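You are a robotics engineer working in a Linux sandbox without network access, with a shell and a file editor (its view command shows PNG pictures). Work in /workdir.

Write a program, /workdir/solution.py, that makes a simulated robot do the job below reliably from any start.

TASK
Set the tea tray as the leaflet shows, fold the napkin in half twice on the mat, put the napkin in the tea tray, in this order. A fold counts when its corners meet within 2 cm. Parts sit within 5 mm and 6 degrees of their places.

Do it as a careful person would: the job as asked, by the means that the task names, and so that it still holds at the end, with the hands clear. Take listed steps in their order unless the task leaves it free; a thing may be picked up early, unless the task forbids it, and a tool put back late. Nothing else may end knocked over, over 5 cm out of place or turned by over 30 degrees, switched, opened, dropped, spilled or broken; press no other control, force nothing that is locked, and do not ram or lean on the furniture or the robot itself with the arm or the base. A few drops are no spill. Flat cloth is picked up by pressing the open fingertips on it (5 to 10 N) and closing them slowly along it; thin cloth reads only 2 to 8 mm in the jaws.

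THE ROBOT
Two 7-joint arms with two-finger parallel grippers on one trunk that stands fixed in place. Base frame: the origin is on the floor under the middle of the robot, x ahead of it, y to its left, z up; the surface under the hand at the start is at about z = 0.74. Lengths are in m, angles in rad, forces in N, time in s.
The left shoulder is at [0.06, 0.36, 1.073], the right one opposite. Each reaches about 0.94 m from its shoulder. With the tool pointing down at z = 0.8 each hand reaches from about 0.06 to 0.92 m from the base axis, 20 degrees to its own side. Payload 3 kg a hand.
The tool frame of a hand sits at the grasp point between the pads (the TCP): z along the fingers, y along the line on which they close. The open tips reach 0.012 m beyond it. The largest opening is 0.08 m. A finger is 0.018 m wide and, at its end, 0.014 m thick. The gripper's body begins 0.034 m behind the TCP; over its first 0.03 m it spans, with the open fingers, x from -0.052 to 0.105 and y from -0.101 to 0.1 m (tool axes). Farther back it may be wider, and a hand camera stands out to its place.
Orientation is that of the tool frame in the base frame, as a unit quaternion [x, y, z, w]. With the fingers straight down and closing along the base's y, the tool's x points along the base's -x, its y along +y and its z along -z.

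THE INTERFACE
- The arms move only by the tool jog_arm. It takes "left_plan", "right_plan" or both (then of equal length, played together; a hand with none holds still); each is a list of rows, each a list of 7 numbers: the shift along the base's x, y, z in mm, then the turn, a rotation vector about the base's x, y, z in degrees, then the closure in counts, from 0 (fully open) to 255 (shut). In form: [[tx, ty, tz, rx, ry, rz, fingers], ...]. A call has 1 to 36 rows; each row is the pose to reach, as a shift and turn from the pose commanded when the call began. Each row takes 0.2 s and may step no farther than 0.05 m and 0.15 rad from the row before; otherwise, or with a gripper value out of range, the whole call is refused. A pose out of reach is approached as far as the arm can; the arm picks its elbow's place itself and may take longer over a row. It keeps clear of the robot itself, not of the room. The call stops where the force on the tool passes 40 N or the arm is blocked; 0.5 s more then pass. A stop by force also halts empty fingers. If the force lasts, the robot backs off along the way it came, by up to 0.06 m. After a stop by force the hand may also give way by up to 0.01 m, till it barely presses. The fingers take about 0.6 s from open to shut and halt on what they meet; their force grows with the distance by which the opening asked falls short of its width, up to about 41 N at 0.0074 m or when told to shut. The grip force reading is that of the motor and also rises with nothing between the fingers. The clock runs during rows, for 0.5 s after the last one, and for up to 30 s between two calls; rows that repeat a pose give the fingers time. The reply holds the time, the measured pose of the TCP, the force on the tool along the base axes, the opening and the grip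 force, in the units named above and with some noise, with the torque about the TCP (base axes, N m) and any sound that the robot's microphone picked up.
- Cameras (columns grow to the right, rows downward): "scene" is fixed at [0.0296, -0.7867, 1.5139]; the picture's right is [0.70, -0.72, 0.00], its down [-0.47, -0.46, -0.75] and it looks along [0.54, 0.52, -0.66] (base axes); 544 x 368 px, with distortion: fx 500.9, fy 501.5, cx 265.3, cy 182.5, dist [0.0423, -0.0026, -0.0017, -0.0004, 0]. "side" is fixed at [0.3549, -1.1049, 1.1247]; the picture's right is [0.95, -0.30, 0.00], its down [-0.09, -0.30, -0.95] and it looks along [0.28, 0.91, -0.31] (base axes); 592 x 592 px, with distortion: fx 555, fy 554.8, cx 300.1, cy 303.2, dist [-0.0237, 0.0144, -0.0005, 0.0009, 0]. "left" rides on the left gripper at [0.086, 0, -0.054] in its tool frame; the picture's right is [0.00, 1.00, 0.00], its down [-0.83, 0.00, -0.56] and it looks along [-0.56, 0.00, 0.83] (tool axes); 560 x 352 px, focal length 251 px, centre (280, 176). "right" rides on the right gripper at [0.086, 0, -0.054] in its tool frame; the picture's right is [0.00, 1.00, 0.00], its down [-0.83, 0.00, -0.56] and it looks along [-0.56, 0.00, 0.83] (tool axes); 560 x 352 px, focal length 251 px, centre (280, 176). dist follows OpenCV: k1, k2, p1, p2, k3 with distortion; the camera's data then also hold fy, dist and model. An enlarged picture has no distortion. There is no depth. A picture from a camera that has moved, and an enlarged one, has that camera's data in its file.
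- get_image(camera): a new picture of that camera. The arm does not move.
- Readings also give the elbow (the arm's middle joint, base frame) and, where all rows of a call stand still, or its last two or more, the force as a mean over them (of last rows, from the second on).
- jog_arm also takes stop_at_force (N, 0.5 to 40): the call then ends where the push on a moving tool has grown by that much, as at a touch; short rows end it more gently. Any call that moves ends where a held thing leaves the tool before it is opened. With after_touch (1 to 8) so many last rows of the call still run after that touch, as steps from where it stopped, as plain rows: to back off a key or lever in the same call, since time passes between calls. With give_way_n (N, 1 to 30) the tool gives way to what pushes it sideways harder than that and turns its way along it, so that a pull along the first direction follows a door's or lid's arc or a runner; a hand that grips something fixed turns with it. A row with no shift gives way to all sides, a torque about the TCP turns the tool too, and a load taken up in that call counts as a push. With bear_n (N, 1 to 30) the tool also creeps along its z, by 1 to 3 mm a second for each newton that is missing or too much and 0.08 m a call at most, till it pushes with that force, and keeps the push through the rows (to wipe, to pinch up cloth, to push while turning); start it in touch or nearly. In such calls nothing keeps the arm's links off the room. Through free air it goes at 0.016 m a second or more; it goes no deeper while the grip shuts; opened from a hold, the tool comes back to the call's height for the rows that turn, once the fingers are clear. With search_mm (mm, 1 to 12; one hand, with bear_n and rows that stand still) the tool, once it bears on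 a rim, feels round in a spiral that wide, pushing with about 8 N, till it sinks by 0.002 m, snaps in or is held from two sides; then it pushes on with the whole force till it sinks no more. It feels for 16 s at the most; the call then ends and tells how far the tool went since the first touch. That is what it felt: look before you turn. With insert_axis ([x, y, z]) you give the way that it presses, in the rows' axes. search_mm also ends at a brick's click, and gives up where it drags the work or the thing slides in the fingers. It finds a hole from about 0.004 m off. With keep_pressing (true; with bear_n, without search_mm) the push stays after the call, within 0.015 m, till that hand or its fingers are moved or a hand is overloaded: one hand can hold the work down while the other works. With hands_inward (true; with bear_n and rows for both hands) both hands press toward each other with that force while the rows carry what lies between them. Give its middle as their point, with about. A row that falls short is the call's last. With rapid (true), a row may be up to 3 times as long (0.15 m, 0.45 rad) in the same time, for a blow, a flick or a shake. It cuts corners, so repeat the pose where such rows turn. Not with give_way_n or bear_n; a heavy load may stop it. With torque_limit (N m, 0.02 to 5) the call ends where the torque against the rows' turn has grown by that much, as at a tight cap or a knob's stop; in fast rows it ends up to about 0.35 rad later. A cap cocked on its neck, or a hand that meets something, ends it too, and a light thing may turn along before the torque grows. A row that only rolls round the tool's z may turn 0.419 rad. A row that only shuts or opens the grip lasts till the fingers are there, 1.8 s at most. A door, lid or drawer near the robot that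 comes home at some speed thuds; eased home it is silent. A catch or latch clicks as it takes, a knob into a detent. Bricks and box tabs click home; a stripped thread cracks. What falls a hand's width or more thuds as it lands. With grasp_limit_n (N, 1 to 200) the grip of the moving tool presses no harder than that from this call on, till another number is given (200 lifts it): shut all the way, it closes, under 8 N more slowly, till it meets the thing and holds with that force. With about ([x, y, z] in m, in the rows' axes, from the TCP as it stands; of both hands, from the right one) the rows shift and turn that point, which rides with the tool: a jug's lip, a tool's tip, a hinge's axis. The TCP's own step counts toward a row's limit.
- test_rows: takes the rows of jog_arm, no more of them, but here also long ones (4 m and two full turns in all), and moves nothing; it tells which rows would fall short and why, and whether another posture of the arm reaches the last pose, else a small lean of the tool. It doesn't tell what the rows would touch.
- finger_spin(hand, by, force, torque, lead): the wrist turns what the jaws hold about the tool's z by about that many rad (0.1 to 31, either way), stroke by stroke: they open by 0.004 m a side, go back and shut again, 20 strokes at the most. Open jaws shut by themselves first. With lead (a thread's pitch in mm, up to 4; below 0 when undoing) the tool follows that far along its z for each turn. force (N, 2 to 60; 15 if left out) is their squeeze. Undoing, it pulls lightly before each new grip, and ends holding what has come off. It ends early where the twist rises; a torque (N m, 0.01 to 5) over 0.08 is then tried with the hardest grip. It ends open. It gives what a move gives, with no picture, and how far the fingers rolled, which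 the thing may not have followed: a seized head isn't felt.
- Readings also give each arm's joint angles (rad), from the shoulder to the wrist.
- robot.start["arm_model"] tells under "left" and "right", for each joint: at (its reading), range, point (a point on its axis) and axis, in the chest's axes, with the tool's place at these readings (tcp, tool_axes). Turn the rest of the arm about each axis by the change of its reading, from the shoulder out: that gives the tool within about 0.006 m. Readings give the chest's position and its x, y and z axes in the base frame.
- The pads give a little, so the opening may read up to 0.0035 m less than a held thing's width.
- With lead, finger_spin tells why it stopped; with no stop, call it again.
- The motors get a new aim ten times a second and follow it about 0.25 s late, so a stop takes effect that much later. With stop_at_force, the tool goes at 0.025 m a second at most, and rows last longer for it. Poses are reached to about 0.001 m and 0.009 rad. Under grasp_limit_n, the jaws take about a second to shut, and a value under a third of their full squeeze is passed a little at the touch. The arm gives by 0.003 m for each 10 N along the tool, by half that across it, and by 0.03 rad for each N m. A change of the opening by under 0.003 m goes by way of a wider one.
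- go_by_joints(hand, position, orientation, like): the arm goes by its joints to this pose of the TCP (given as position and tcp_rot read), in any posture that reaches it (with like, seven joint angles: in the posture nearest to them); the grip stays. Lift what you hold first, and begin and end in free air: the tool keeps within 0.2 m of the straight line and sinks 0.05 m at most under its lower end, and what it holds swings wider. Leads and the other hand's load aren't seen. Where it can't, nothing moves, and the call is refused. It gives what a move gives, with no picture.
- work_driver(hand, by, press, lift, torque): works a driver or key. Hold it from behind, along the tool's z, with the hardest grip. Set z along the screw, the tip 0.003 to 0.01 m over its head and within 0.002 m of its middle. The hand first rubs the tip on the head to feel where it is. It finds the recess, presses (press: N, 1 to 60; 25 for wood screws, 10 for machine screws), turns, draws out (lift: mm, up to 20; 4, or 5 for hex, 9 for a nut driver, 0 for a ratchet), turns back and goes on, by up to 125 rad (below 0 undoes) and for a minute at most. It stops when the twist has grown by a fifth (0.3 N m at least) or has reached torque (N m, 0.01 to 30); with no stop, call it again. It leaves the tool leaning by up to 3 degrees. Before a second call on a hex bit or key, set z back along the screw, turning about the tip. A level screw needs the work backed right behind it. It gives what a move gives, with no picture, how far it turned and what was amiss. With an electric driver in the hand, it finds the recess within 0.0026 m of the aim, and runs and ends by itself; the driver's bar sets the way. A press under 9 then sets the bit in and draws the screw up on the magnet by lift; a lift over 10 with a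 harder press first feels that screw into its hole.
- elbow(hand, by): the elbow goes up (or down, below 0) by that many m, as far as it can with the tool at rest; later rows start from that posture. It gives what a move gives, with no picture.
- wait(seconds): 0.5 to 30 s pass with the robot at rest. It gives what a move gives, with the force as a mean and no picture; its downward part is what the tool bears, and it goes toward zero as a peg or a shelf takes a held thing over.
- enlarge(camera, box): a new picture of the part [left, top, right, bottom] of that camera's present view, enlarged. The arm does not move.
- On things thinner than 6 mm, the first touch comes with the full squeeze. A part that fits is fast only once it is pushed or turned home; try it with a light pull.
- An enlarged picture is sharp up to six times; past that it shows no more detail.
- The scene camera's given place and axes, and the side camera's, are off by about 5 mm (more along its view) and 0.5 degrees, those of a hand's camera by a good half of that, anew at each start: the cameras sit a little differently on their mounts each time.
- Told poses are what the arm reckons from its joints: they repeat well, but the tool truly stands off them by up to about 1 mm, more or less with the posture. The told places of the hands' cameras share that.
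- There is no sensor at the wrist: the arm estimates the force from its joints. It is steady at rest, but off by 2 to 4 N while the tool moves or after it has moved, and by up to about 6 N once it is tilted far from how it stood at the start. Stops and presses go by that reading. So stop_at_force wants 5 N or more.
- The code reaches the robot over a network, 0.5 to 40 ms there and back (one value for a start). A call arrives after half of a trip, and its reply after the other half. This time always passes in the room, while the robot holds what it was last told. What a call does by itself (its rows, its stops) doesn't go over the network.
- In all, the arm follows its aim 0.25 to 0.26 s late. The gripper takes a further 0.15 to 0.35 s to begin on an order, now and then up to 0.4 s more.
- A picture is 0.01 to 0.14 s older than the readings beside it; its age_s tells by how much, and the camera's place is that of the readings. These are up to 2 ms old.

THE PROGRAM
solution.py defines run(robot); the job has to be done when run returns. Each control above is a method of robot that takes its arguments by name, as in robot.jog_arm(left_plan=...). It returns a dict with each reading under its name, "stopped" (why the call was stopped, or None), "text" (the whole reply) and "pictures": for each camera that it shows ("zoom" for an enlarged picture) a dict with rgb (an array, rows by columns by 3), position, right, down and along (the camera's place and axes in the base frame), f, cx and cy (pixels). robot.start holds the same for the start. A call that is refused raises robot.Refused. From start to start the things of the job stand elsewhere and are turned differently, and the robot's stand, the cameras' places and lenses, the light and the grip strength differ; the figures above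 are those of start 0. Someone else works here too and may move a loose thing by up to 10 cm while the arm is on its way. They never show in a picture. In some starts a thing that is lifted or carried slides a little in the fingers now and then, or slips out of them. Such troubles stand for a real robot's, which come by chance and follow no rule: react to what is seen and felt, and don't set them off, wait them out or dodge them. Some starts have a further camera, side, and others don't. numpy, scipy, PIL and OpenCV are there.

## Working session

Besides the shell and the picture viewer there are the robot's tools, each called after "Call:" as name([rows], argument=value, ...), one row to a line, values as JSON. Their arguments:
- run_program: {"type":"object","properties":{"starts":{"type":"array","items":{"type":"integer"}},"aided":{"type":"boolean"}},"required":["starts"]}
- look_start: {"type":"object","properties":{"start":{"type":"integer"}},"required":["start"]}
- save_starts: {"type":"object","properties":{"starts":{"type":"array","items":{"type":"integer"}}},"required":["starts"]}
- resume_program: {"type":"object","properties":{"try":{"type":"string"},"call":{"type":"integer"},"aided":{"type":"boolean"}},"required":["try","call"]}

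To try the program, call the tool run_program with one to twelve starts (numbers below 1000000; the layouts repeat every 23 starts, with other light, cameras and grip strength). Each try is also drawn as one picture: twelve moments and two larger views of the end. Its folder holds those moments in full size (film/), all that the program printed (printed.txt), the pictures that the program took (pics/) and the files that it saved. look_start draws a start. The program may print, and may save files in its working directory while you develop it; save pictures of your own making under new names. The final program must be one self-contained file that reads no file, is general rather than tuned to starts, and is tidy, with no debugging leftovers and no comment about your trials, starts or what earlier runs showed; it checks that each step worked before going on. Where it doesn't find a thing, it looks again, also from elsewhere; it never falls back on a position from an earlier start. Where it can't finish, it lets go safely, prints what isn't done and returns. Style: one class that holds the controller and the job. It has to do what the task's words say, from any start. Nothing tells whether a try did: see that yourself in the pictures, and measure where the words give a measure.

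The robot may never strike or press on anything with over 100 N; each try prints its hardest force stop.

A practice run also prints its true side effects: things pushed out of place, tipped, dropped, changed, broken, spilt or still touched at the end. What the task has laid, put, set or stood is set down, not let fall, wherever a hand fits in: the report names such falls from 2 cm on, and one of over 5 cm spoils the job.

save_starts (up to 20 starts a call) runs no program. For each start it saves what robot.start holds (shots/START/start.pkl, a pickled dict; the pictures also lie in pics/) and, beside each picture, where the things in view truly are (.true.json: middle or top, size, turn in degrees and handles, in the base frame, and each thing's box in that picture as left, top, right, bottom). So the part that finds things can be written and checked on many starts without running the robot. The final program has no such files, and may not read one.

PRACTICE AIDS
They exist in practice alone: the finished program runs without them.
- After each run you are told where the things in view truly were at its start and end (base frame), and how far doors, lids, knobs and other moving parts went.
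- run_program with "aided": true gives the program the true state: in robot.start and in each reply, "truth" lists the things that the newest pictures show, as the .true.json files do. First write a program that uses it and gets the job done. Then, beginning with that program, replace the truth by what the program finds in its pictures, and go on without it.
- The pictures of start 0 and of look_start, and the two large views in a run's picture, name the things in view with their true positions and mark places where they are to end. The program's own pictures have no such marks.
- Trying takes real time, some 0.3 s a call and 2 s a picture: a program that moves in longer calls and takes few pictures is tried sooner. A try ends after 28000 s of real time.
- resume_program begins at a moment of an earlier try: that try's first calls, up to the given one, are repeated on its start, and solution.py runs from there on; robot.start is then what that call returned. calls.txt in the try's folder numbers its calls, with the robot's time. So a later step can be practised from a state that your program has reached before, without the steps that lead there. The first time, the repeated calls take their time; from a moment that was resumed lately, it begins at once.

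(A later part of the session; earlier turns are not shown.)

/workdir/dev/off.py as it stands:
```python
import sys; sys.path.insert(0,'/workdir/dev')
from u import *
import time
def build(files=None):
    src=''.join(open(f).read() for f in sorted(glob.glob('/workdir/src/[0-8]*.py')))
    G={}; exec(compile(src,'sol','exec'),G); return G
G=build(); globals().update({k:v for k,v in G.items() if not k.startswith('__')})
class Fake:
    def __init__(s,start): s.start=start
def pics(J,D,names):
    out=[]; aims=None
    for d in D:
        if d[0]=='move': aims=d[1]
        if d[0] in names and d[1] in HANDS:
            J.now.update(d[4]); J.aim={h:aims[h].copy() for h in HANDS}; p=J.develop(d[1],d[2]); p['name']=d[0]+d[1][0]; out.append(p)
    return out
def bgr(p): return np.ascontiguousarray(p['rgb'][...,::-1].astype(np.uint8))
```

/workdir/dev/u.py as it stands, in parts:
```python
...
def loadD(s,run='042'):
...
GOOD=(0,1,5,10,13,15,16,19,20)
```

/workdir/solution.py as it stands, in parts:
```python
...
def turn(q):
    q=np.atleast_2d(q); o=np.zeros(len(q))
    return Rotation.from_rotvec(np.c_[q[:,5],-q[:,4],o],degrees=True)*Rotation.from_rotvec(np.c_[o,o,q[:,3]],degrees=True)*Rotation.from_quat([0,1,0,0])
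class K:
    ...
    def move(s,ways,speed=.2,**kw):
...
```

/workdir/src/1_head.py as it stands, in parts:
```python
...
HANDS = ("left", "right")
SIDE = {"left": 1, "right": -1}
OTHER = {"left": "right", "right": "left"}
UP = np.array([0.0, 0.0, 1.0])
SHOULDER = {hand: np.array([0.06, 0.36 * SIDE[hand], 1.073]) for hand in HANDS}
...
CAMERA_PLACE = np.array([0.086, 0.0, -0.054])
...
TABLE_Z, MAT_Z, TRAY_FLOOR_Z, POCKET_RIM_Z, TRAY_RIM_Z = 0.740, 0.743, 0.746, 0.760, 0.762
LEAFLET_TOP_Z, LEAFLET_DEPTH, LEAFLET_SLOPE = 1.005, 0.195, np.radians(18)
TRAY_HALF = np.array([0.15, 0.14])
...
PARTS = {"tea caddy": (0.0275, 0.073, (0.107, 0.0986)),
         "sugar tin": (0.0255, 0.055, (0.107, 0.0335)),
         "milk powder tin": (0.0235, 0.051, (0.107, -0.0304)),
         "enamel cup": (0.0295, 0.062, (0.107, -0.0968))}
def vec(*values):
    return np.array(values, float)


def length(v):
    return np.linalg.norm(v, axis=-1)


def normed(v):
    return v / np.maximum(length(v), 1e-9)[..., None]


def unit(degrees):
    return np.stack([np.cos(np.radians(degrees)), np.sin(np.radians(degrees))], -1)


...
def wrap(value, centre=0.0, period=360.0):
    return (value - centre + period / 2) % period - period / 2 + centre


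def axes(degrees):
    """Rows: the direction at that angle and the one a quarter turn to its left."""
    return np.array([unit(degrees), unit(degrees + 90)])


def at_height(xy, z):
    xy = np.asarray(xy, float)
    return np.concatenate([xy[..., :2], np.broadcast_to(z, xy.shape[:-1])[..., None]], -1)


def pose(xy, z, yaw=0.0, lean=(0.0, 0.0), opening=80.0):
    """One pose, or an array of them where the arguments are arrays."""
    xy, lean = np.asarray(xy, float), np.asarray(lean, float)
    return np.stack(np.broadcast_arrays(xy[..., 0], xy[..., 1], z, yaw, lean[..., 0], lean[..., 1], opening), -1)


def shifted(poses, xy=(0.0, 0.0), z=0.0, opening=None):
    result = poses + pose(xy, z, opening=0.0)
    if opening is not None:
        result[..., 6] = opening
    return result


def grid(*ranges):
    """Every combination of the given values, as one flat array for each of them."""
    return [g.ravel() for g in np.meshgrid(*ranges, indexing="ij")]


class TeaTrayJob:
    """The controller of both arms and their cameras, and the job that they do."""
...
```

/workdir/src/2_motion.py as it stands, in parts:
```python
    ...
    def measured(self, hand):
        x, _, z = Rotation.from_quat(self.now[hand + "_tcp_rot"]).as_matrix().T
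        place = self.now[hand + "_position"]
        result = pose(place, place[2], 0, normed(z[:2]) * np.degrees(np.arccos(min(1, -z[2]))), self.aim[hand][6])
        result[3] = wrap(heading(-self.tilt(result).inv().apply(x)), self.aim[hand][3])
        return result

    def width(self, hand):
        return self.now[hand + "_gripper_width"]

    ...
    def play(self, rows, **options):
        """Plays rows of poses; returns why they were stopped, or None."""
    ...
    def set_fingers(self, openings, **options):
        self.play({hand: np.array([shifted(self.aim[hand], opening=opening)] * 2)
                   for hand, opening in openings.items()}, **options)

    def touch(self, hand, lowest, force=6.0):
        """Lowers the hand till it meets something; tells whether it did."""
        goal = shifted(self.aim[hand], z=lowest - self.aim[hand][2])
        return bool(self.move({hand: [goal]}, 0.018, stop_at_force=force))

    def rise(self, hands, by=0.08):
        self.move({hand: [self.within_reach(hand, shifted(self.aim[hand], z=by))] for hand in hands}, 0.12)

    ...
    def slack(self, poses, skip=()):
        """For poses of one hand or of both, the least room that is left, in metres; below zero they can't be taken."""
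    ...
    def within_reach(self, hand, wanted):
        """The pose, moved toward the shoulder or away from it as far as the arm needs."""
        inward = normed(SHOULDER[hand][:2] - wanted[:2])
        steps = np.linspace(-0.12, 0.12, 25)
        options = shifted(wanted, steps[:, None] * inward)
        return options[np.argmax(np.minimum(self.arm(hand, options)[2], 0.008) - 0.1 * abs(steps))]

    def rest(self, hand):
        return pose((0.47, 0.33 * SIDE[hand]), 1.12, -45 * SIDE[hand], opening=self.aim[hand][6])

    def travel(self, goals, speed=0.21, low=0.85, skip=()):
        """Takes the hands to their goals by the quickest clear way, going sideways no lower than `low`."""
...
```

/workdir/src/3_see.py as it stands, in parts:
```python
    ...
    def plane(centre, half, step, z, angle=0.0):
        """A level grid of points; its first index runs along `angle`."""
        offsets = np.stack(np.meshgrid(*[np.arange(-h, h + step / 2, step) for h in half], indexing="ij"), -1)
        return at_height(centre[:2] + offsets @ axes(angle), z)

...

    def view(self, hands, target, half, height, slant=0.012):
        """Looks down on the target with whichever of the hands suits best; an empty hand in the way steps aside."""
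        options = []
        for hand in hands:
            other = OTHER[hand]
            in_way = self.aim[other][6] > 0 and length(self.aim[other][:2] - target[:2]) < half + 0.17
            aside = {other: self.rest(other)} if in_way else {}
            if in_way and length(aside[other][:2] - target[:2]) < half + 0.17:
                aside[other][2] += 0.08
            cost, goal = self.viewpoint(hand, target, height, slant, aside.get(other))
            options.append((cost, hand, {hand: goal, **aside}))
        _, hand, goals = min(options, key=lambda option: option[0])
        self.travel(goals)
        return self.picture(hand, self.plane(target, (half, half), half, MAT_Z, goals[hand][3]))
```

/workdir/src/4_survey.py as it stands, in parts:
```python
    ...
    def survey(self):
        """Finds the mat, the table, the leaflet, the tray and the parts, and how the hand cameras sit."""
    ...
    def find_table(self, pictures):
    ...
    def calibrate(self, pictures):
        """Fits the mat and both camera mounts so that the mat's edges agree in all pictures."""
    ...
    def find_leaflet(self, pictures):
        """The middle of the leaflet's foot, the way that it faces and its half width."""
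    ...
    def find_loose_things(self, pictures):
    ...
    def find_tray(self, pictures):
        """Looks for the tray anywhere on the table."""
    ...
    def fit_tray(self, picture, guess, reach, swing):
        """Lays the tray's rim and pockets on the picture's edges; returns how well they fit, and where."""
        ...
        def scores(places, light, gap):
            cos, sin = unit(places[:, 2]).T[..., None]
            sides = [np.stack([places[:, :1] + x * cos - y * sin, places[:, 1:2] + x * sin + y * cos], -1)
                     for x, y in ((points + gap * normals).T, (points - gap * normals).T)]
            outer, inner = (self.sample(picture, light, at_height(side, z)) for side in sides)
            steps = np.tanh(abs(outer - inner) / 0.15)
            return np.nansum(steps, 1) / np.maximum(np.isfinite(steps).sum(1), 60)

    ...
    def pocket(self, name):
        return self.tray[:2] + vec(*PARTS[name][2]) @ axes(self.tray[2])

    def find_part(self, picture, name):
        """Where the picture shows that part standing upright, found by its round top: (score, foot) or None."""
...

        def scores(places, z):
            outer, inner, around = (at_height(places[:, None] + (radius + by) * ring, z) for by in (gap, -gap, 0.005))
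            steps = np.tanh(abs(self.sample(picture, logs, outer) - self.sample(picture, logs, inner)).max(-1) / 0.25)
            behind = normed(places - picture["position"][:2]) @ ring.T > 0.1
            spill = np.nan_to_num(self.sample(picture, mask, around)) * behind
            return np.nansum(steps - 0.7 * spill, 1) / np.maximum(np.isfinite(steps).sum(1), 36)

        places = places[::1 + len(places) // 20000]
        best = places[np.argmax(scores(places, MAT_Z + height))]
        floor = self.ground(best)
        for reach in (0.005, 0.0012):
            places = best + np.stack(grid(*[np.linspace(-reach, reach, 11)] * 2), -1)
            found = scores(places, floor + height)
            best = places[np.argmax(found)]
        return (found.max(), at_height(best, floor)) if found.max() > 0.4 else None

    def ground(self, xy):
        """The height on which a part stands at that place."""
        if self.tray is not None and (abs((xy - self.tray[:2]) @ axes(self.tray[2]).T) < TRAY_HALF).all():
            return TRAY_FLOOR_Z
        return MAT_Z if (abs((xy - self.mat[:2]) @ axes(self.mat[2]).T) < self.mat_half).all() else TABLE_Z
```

View /workdir/dev/a.png

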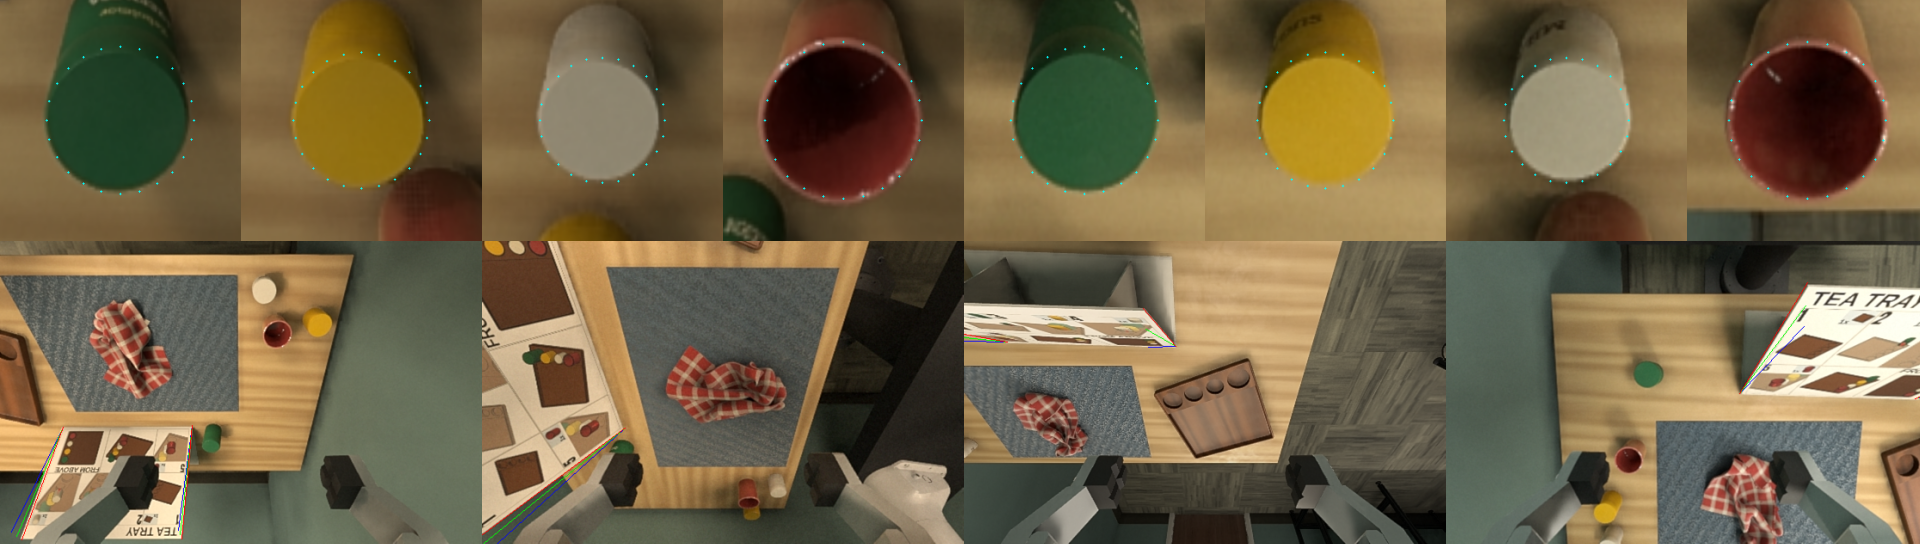

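```bash
cd /workdir; python3 - <<'E'
s=open('src/4_survey.py').read()
s=s.replace('''        def scores(places, z):
            outer, inner, around = (at_height(places[:, None] + (radius + by) * ring, z) for by in (gap, -gap, 0.005))
''','''        def scores(circles, z):
            outer, inner, around = (at_height(circles[:, None, :2] + (circles[:, None, 2:] + by) * ring, z)
                                    for by in (gap, -gap, 0.006))
''').replace("normed(places - picture[\"position\"][:2])","normed(circles[:, :2] - picture[\"position\"][:2])")
s=s.replace('''        places = places[::1 + len(places) // 20000]
        best = places[np.argmax(scores(places, MAT_Z + height))]
        floor = self.ground(best)
        for reach in (0.005, 0.0012):
            places = best + np.stack(grid(*[np.linspace(-reach, reach, 11)] * 2), -1)
            found = scores(places, floor + height)
            best = places[np.argmax(found)]
''','''        circles = at_height(places[::1 + len(places) // 20000], radius - 0.0007)
        best = circles[np.argmax(scores(circles, MAT_Z + height))]
        floor = self.ground(best[:2])
        for reach in (0.006, 0.0012):
            shifts = np.linspace(-reach, reach, 13)
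            circles = best + np.stack(grid(shifts, shifts, np.linspace(-0.001, 0.001, 5)), -1)
            found = scores(circles, floor + height)
            best = circles[np.argmax(found)]
''')
open('src/4_survey.py','w').write(s)
s=open('src/1_head.py').read().replace("np.radians(18)","np.radians(29)"); open('src/1_head.py','w').write(s)
E
cat > src/5_tins.py <<'E'
    # ---------------------------------------------------------------- setting the tray

    def set_tray(self):
        for _ in range(3):
            for name in PARTS:
                self.seat(name)
            self.look_at_tray()
            if all(self.seated(name) for name in PARTS):
                return
        raise RuntimeError("the parts do not stay in their pockets")

    def seated(self, name):
        return name in self.parts and length(self.parts[name][:2] - self.pocket(name)) < 0.0055

    def seat(self, name):
        """Brings one part into its pocket, by way of a free spot if the hand at the tray can't reach it."""
        for _ in range(10):
            if name not in self.parts:
                self.search()
            elif self.seated(name):
                return
            else:
                hand, target = self.tray_hand, at_height(self.pocket(name), TRAY_FLOOR_Z)
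                room, hold, grip = self.plan_carry(hand, name, target)
                if room < 0.003:
                    spot = self.relay_spot(name)
                    options = [(*self.plan_carry(side, name, spot), side) for side in HANDS]
                    room, hold, grip, hand = max(options, key=lambda option: option[0])
                    target = spot
                if room < -0.008:
                    raise RuntimeError(f"the {name} is out of reach")
                if self.pick(hand, name, grip):
                    self.put(hand, name, hold, target)
        raise RuntimeError(f"the {name} is not in its pocket")

    def search(self):
        """Looks over the whole table again for the tray and the parts."""
        pictures = []
        for ahead, lean in ((0.46, -14), (0.6, 0)):
            self.travel({hand: pose((ahead, 0.29 * SIDE[hand]), 1.17, 0, (lean, 0)) for hand in HANDS})
            pictures += [self.picture(hand) for hand in HANDS]
        self.parts = {}
        self.find_loose_things(pictures)

    def look_at_tray(self):
        """Finds the tray anew, and the parts that were in it."""
        inside = [name for name in self.parts if self.ground(self.parts[name][:2]) == TRAY_FLOOR_Z]
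        self.view([self.tray_hand], self.tray, 0.2, 0.42, enlarged=False)
        picture = self.picture(self.tray_hand)
        before, self.parts = self.parts, {name: foot for name, foot in self.parts.items() if name not in inside}
        if not self.find_tray([picture]):
            self.parts = before
            return self.search()
        for name in inside:
            self.update_part(picture, name)
        return None

    def update_part(self, picture, name):
        found = self.find_part(picture, name)
        if found:
            self.parts[name] = found[1]
        else:
            self.parts.pop(name, None)
        return bool(found)

    def grips(self, hand, name, foot, depths, tilts, spare):
        """Grips on the part standing at `foot`, by depth, tilt and yaw, and the room that each leaves."""
        radius, height, _ = PARTS[name]
        depth, tilt, yaw = np.meshgrid(depths, tilts, np.arange(-210, 211, 7.5), indexing="ij")
        poses = pose(foot, foot[2] + height - depth, yaw, tilt[..., None] * unit(yaw), min(80, 2000 * radius + spare))
        room = np.minimum(self.slack({hand: poses}, [name]), self.slack({hand: shifted(poses, z=0.06)}, [name]))
        palm = 0.031 - depth * np.cos(np.radians(tilt)) - radius * abs(np.sin(np.radians(tilt)))
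        return poses, np.where(palm > 0.002, np.minimum(room, 0.02), -1)

    def plan_carry(self, hand, name, target):
        """The hold (depth, tilt) that suits both where the part stands and the target, its room, and the grip."""
        depths, tilts = vec(0.012, 0.016, 0.02), np.arange(-40, 41, 5.0)
        poses, here = self.grips(hand, name, self.parts[name], depths, tilts, 20)
        _, there = self.grips(hand, name, target, depths, tilts, 12)
        yaws = poses[0, 0, :, 3]
        room = np.minimum(here[..., None], there[..., None, :])
        worth = (room + 0.15 * (here[..., None] + there[..., None, :]) + 0.5 * depths[:, None, None, None]
                 - 0.0002 * abs(tilts + 2)[:, None, None]
                 - 1.5e-5 * (abs(yaws[:, None] - yaws) + abs(yaws[:, None] - self.aim[hand][3])))
        best = np.unravel_index(np.argmax(worth), worth.shape)
        return room[best], (depths[best[0]], tilts[best[1]]), poses[best[:3]]

    def relay_spot(self, name):
        """A free and level spot that both hands reach."""
        radius, height, _ = PARTS[name]
        spots = self.plane(self.table.mean(0), (self.table[1] - self.table[0]) / 2 - 0.06, 0.02, TABLE_Z).reshape(-1, 3)
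        spots = spots[abs(spots[:, 1]) < 0.32]
        mat_edge = (abs((spots[:, :2] - self.mat[:2]) @ axes(self.mat[2]).T) - self.mat_half).max(1)
        free = self.room(spots + UP * 0.02, [name]) - radius - 0.025
        if len(self.napkin):
            free = np.minimum(free, length(spots[:, None, :2] - self.napkin).min(1) - radius - 0.025)
        keep = (abs(mat_edge) > radius + 0.006) & (free > -0.015) & (length(spots - self.parts[name])> 0.04)
        spots, free = spots[keep], free[keep]
        if not len(spots):
            raise RuntimeError("there is no free spot on the table")
        yaws = np.arange(-180, 181, 30)
        poses = pose(spots[:, None], TABLE_Z + height - 0.016, yaws)
        reach = [self.slack({hand: poses}, [name]).max(1) for hand in HANDS]
        far = np.max([length(spots[:, :2] - SHOULDER[hand][:2]) for hand in HANDS], 0)
        worth = np.minimum(free, 0.025) + np.minimum(np.min(reach, 0), 0.02) - 0.03 * abs(far - 0.62)
        spot = spots[np.argmax(worth)]
        return at_height(spot, self.ground(spot[:2]))

    def pick(self, hand, name, grip):
        """Looks at the part from above it, takes it and lifts it; tells whether the hand has it."""
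        radius, height, _ = PARTS[name]
        expected = self.parts[name]
        goals = {hand: shifted(grip, z=0.06)}
        if length(self.aim[OTHER[hand]][:2] - grip[:2]) < 0.3:
            goals[OTHER[hand]] = self.rest(OTHER[hand])
        self.travel(goals, low=0.86)
        top = self.plane(expected, (0.05, 0.05), 0.05, expected[2] + height)
        if not self.update_part(self.picture(hand, top), name) and not self.update_part(self.picture(hand), name):
            return False
        moved = self.parts[name] - expected
        if length(moved) > 0.008:
            return False
        grip = shifted(grip, moved, moved[2])
        if self.move({hand: [shifted(grip, z=0.035), grip]}, 0.07):
            self.rise([hand])
            return False
        self.set_fingers({hand: 0}, grasp_limit_n=30)
        if abs(self.width(hand) - 2 * radius) > 0.007:
            self.set_fingers({hand: 80})
            self.rise([hand])
            return False
        self.load[hand] = name
        self.move({hand: [shifted(self.aim[hand], z=0.025)]}, 0.05)
        return self.still_holds(hand)

    def still_holds(self, hand):
        """Tells whether the hand still has its part; if not, the part counts as lost."""
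        name = self.load[hand]
        if abs(self.width(hand) - 2 * PARTS[name][0]) < 0.007:
            return True
        self.load[hand] = None
        self.parts.pop(name, None)
        self.rise([hand], 0.05)
        self.set_fingers({hand: 80})
        return False

    def put(self, hand, name, hold, target):
        """Sets the held part down at the target, which is a free spot or its pocket."""
        radius, height, _ = PARTS[name]
        in_tray = target[2] == TRAY_FLOOR_Z
        low = 0.83 + height - hold[0]

        def goal():
            poses, room = self.grips(hand, name, target, *hold, 12)
            best = np.argmax(room - 1.5e-5 * abs(poses[..., 3] - self.aim[hand][3]))
            return shifted(poses.reshape(-1, 7)[best], opening=0)

        def approach(wanted):
            goals = {hand: wanted}
            if length(self.aim[OTHER[hand]][:2] - wanted[:2]) < 0.35:
                goals[OTHER[hand]] = self.rest(OTHER[hand])
            self.travel(goals, 0.18, low)
            return self.still_holds(hand)

        for _ in range(3 if in_tray else 0):
            above = shifted(goal(), z=0.13)
            eye = self.turn(above).apply(CAMERA_PLACE)
            ahead = -eye[:2] @ unit(above[3]) - (above[2] + eye[2] - POCKET_RIM_Z) * np.tan(np.radians(12 + hold[1]))
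            if not approach(self.within_reach(hand, shifted(above, ahead * unit(above[3])))):
                return
            if self.follow_tray(self.picture(hand)):
                target = at_height(self.pocket(name), TRAY_FLOOR_Z)
                break
            target = at_height(self.pocket(name), TRAY_FLOOR_Z)
        down = goal()
        if not approach(shifted(down, z=low - down[2])):
            return
        self.move({hand: [shifted(down, z=0.03 if in_tray else 0.018)]}, 0.09)
        if in_tray:
            self.insert(hand, down)
        else:
            self.touch(hand, down[2] - 0.006)
        if not self.still_holds(hand):
            return
        self.set_fingers({hand: 2000 * radius + 12})
        self.load[hand], self.parts[name] = None, target
        self.rise([hand], 0.075)
        if in_tray:
            self.set_fingers({hand: 80})
            self.update_part(self.picture(hand, self.plane(target, (0.05, 0.05), 0.05, target[2] + height)), name)

    def follow_tray(self, picture):
        """Corrects the tray's place; tells whether it was about where it had been."""
        score, place = self.fit_tray(picture, self.tray, 0.006, 2)
        if score > 0.5:
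            self.tray = place
            return True
        before = self.tray
        self.look_at_tray()
        return length((self.tray - before)[:2]) < 0.002 and abs(wrap(self.tray[2] - before[2])) < 1

    def insert(self, hand, seated):
        """Lowers the held part into its pocket, feeling round for it if it lands on the rim."""
        self.move({hand: [shifted(seated, z=0.024)]}, 0.05)
        self.touch(hand, seated[2] - 0.004)
        if self.aim[hand][2] > seated[2] + 0.007:
            self.play({hand: np.array([self.aim[hand]] * 4)}, bear_n=7, search_mm=4, insert_axis=[0, 0, -1])

E
python3 - <<'E'
s=open('/workdir/src/3_see.py').read()
s=s.replace("def view(self, hands, target, half, height, slant=0.012):","def view(self, hands, target, half, height, slant=0.012, enlarged=True):")
s=s.replace("return self.picture(hand, self.plane(target, (half, half), half, MAT_Z, goals[hand][3]))","return self.picture(hand, self.plane(target, (half, half), half, MAT_Z, goals[hand][3]) if enlarged else None)")
open('/workdir/src/3_see.py','w').write(s)
s=open('/workdir/src/5_tins.py').read()
s=s.replace("""        self.view([self.tray_hand], self.tray, 0.2, 0.42, enlarged=False)
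        picture = self.picture(self.tray_hand)
""","""        picture = self.view([self.tray_hand], self.tray, 0.2, 0.42, enlarged=False)
""")
open('/workdir/src/5_tins.py','w').write(s)
E
cat > src/8_run.py <<'E'
    def run(self):
        self.survey()
        self.set_tray()


def run(robot):
    TeaTrayJob(robot).run()
E
cat > dev/tail.py <<'E'


# ======== development tail
import pickle, traceback, time as _time
np.set_printoptions(precision=4,suppress=True,linewidth=200)
def _log(*a): open('log.txt','a').write(' '.join(map(str,a))+'\n')
def _fmt(v):
    if isinstance(v,np.ndarray): return str(np.round(v,4).tolist()) if v.size<=10 else f'<{v.shape}>'
    if isinstance(v,dict): return '<pic>' if 'rgb' in v else '{'+', '.join(f'{k}:{_fmt(x)}' for k,x in v.items())+'}'
    if isinstance(v,(list,tuple)): return '['+', '.join(map(_fmt,v[:8]))+']'
    if isinstance(v,(float,np.floating)): return f'{v:.4f}'
    return str(v)
_depth=[0]; _T={}; _n=[0]; _stack=[]
def _trace(name):
    f=getattr(TeaTrayJob,name)
    def g(s,*a,**k):
        _log(f"{s.now['time']:6.1f} #{getattr(s,'_calls',0)} "+'  '*_depth[0]+name,_fmt(a),_fmt(k) if k else ''); _depth[0]+=1; _stack.append(name)
        try: r=f(s,*a,**k)
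        finally: _depth[0]-=1; _stack.pop()
        if r is not None: _log('        '+'  '*_depth[0]+'-> '+name,_fmt(r))
        return r
    setattr(TeaTrayJob,name,g)
_call=TeaTrayJob.call
def _call2(s,control,**k):
    r=_call(s,control,**k); s._calls=getattr(s,'_calls',0)+1
    for t in r.get('truth') or []: _T[t['name']+('T' if 'top' in t else '')]=t
    hs=[h for h in HANDS if h+'_plan' in k]
    if control=='jog_arm':
        extra=[l for l in r['text'].split('\n') if not l.startswith(('time','left_','right_','chest')) and l.strip()]
        if extra or 'bear_n' in k or 'grasp_limit_n' in k:
            _log('          '+'  '*_depth[0]+'.',' '.join(f"{h[0]}{s.now[h+'_position']} F{s.now[h+'_force']} w{s.width(h)} g{s.now[h+'_finger_force']}" for h in hs),' / '.join('touch' if 'as much as' in e else e[:200] for e in extra))
    return r
TeaTrayJob.call=_call2
_pic=TeaTrayJob.picture
def _pic2(s,hand,around=None):
    p=_pic(s,hand,around); _n[0]+=1
    name=f"p{_n[0]:03d}_{'_'.join(_stack[-2:])}"
    st={k:v for k,v in s.__dict__.items() if k not in('robot','now')}; st['now']={k:v for k,v in s.now.items() if k not in('pictures','truth','arm_model')}
    pickle.dump((dict(p,rgb=p['rgb'].astype(np.uint8),colour=p['colour'].astype(np.float16)),st,dict(_T)),open(name+'.pkl','wb'))
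    t=_T.get('napkin'); _log('          '+'  '*_depth[0]+'pic',name,hand,(f"open {t['lies_open']} {t['own_corners']}" if t and CLOTH_LOG else ''))
    return p
TeaTrayJob.picture=_pic2
CLOTH_LOG=False
for _name in 'survey set_tray seat search look_at_tray plan_carry relay_spot pick put follow_tray insert update_part'.split(): _trace(_name)
def run(robot):
    job=TeaTrayJob(robot)
    try: job.run()
    except Exception: _log(traceback.format_exc()); print(traceback.format_exc()[-300:])
    _log('END',job.now['time'],_fmt(job.parts),_fmt(job.tray))
E
cat > dev/build.sh <<'E'
#!/bin/bash
cd /workdir; cat src/[0-8]*.py > dev/clean.py; cat dev/clean.py dev/tail.py "$@" > solution.py; python3 -c "import ast;ast.parse(open('solution.py').read())"; wc -l dev/clean.py
E
chmod +x dev/build.sh; dev/build.sh; cd dev; python3 t_survey.py | grep -A2 -E '^(0|13|19) ' | cut -c1-150
cat > t3.py <<'E'
from off import *
for s in GOOD:
    D,T,P=loadD(s); J=TeaTrayJob(Fake(D[0][1]))
    ps=pics(J,D,('s1','s2','c1','c2'))
    J.find_table(ps[:4]); J.calibrate(ps); J.find_leaflet(ps); J.find_loose_things(ps)
    err=[]
    for d in D:
        if d[0]=='move':
            for h in HANDS:
                J.now.update(d[2]); J.aim[h]=d[1][h]; c,r,j=J.arm(h,J.measured(h)[None]); err.append(length((c[0,-9]+c[0,-5])/2-d[2][h+'_elbow']))
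    print(s,'elbow err',np.percentile(err,(50,90)).round(3)); t=time.time()
    J.aim={h:J.rest(h) for h in HANDS}
    for n in PARTS:
        tg=at_height(J.pocket(n),.746); r,hold,g=J.plan_carry(J.tray_hand,n,tg); o=''
        if r<.003:
            sp=J.relay_spot(n); r,hold,g=J.plan_carry(OTHER[J.tray_hand],n,sp); o=f'relay {sp[:2].round(2)} room {r:.3f} {hold[0]} {hold[1]} yaw {g[3]}'; J.parts[n]=sp
            r,hold,g=J.plan_carry(J.tray_hand,n,tg)
        print('   ',n[:5],o,f'| put room {r:.3f} {hold[0]} {hold[1]} yaw {g[3]}'); J.parts[n]=tg
    print('   t',round(time.time()-t,1))
E
python3 t3.py
```

```text
892 dev/clean.py
0 2.6s table [ 0.35  -0.668  1.062  0.528] wall 0.509 mat [ 0.57   0.044 -0.2    0.185  0.25 ] leaf [ 0.002 -0.003] -0.5 0.21 tray [-0.0016 -0.0007] -
     [[-0.5, -4.5], [-0.7, -2.0], [0.2, -1.8], [1.1, -0.7]]
     [(0.87, 0.6, -1.1), (0.89, -0.6, -1.8), (0.81, -0.4, -2.0), (0.98, 0.0, -1.4)]
--
13 2.5s table [ 0.298 -0.624  1.002  0.572] wall -0.505 mat [ 0.779 -0.144  0.101  0.184  0.249] leaf [-0.001 -0.   ] 0.5 0.21 tray [-0.0013 -0.001 ] 
     [[-0.7, 2.0], [-1.0, 3.4], [-0.9, 1.4], [-0.2, 1.5]]
     [(0.96, -1.0, 1.3), (0.89, -1.0, 0.7), (0.8, -0.4, 1.6), (0.99, -0.7, 1.7)]
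--
19 2.5s table [ 0.246 -0.676  0.954  0.52 ] wall -0.507 mat [ 0.73  -0.194 -0.02   0.185  0.249] leaf [-0.     0.001] 0.0 0.21 tray [0.0003 0.    ] -0
     [[-0.2, 4.1], [-2.3, 2.0], [-1.6, 3.9], [-0.5, 0.9]]
     [(0.92, 0.7, 0.9), (0.93, -0.3, 0.4), (0.89, 0.3, 1.7), (0.99, 0.0, 0.4)]
0 elbow err [0.012 0.034]
    tea c relay [ 0.49 -0.09] room 0.020 0.02 0.0 yaw -45.0 | put room 0.020 0.02 0.0 yaw 45.0
    sugar relay [ 0.49 -0.09] room 0.020 0.02 -5.0 yaw -15.0 | put room 0.013 0.012 -5.0 yaw -30.0
    milk   | put room 0.010 0.012 25.0 yaw 60.0
    ename relay [ 0.49 -0.09] room 0.020 0.02 0.0 yaw -45.0 | put room 0.020 0.012 0.0 yaw 45.0
   t 1.1
1 elbow err [0.008 0.04 ]
    tea c relay [0.58 0.17] room 0.020 0.02 10.0 yaw 7.5 | put room 0.020 0.02 0.0 yaw -45.0
    sugar relay [0.58 0.17] room 0.020 0.02 0.0 yaw 45.0 | put room 0.014 0.012 -5.0 yaw -135.0
    milk  relay [0.58 0.17] room 0.020 0.02 0.0 yaw 45.0 | put room 0.010 0.012 0.0 yaw -45.0
    ename relay [0.58 0.17] room 0.020 0.02 0.0 yaw 45.0 | put room 0.020 0.012 0.0 yaw -45.0
   t 1.4
5 elbow err [0.01  0.038]
    tea c relay [0.59 0.11] room 0.020 0.02 -5.0 yaw 45.0 | put room 0.020 0.02 -5.0 yaw -45.0
    sugar relay [0.59 0.11] room 0.020 0.02 0.0 yaw 37.5 | put room 0.014 0.012 -5.0 yaw -45.0
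    milk  relay [0.59 0.11] room 0.016 0.016 35.0 yaw 15.0 | put room 0.010 0.012 0.0 yaw -52.5
    ename relay [0.59 0.11] room 0.020 0.02 0.0 yaw 45.0 | put room 0.020 0.012 0.0 yaw -60.0
   t 1.4
10 elbow err [0.016 0.035]
    tea c relay [ 0.53 -0.06] room 0.020 0.02 10.0 yaw -52.5 | put room 0.020 0.02 0.0 yaw 45.0
    sugar relay [ 0.53 -0.04] room 0.020 0.02 0.0 yaw -45.0 | put room 0.014 0.012 -5.0 yaw 45.0
    milk  relay [ 0.53 -0.04] room 0.020 0.02 -5.0 yaw -45.0 | put room 0.010 0.012 0.0 yaw 45.0
    ename relay [ 0.53 -0.06] room 0.020 0.02 0.0 yaw -45.0 | put room 0.020 0.012 0.0 yaw 37.5
   t 1.4
13 elbow err [0.007 0.037]
    tea c relay [ 0.64 -0.  ] room 0.020 0.02 -5.0 yaw 37.5 | put room 0.020 0.02 0.0 yaw -45.0
    sugar relay [ 0.64 -0.  ] room 0.020 0.02 0.0 yaw 45.0 | put room 0.014 0.012 -5.0 yaw -45.0
    milk  relay [ 0.64 -0.  ] room 0.020 0.02 -25.0 yaw 165.0 | put room 0.010 0.012 0.0 yaw -45.0
    ename relay [ 0.64 -0.  ] room 0.020 0.02 0.0 yaw 45.0 | put room 0.020 0.012 0.0 yaw -45.0
   t 1.3
15 elbow err [0.004 0.022]
    tea c relay [ 0.49 -0.13] room 0.020 0.02 5.0 yaw -45.0 | put room 0.020 0.02 -5.0 yaw 45.0
    sugar relay [ 0.51 -0.13] room 0.011 0.02 -15.0 yaw -45.0 | put room 0.014 0.012 -5.0 yaw 37.5
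    milk   | put room 0.010 0.012 5.0 yaw 45.0
    ename  | put room 0.019 0.012 -40.0 yaw 210.0
   t 0.9
16 elbow err [0.006 0.042]
    tea c relay [0.59 0.09] room 0.020 0.02 -5.0 yaw 45.0 | put room 0.020 0.02 0.0 yaw -45.0
    sugar relay [0.59 0.07] room 0.020 0.02 15.0 yaw 7.5 | put room 0.014 0.012 -5.0 yaw -165.0
    milk  relay [0.59 0.07] room 0.020 0.02 0.0 yaw 45.0 | put room 0.010 0.012 0.0 yaw -45.0
    ename relay [0.59 0.09] room 0.020 0.02 0.0 yaw 45.0 | put room 0.020 0.012 0.0 yaw -45.0
   t 1.4
19 elbow err [0.011 0.032]
    tea c relay [0.59 0.  ] room 0.020 0.02 0.0 yaw 45.0 | put room 0.020 0.02 5.0 yaw -45.0
    sugar relay [0.59 0.  ] room 0.020 0.02 0.0 yaw 45.0 | put room 0.013 0.012 -5.0 yaw -120.0
    milk  relay [0.59 0.  ] room 0.020 0.02 0.0 yaw 45.0 | put room 0.010 0.012 0.0 yaw -45.0
    ename relay [0.59 0.  ] room 0.020 0.02 -20.0 yaw 157.5 | put room 0.020 0.012 0.0 yaw -45.0
   t 1.4
20 elbow err [0.012 0.038]
    tea c relay [0.55 0.1 ] room 0.017 0.02 0.0 yaw -30.0 | put room 0.020 0.02 0.0 yaw -45.0
    sugar relay [0.55 0.1 ] room 0.010 0.02 -15.0 yaw 180.0 | put room 0.014 0.012 -5.0 yaw -97.5
    milk  relay [0.55 0.08] room 0.020 0.02 0.0 yaw 67.5 | put room 0.010 0.012 0.0 yaw -45.0
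    ename relay [0.55 0.1 ] room 0.020 0.02 5.0 yaw -60.0 | put room 0.020 0.012 10.0 yaw -90.0
   t 1.3
```

```bash
cd /workdir; python3 - <<'E'
s=open('src/5_tins.py').read()
s=s.replace("if room < 0.003:\n","far = length(self.parts[name][:2] - SHOULDER[hand][:2]) > 0.74\n                if room < 0.003 or (far and abs(hold[1]) > 15):\n")
s=s.replace("(length(spots - self.parts[name])> 0.04)","(length(spots - self.parts[name]) > 0.04)")
open('src/5_tins.py','w').write(s)
E
dev/build.sh; wc -l src/*
```

```text
893 dev/clean.py
  109 src/1_head.py
  197 src/2_motion.py
  127 src/3_see.py
  245 src/4_survey.py
  208 src/5_tins.py
    7 src/8_run.py
  893 total
```

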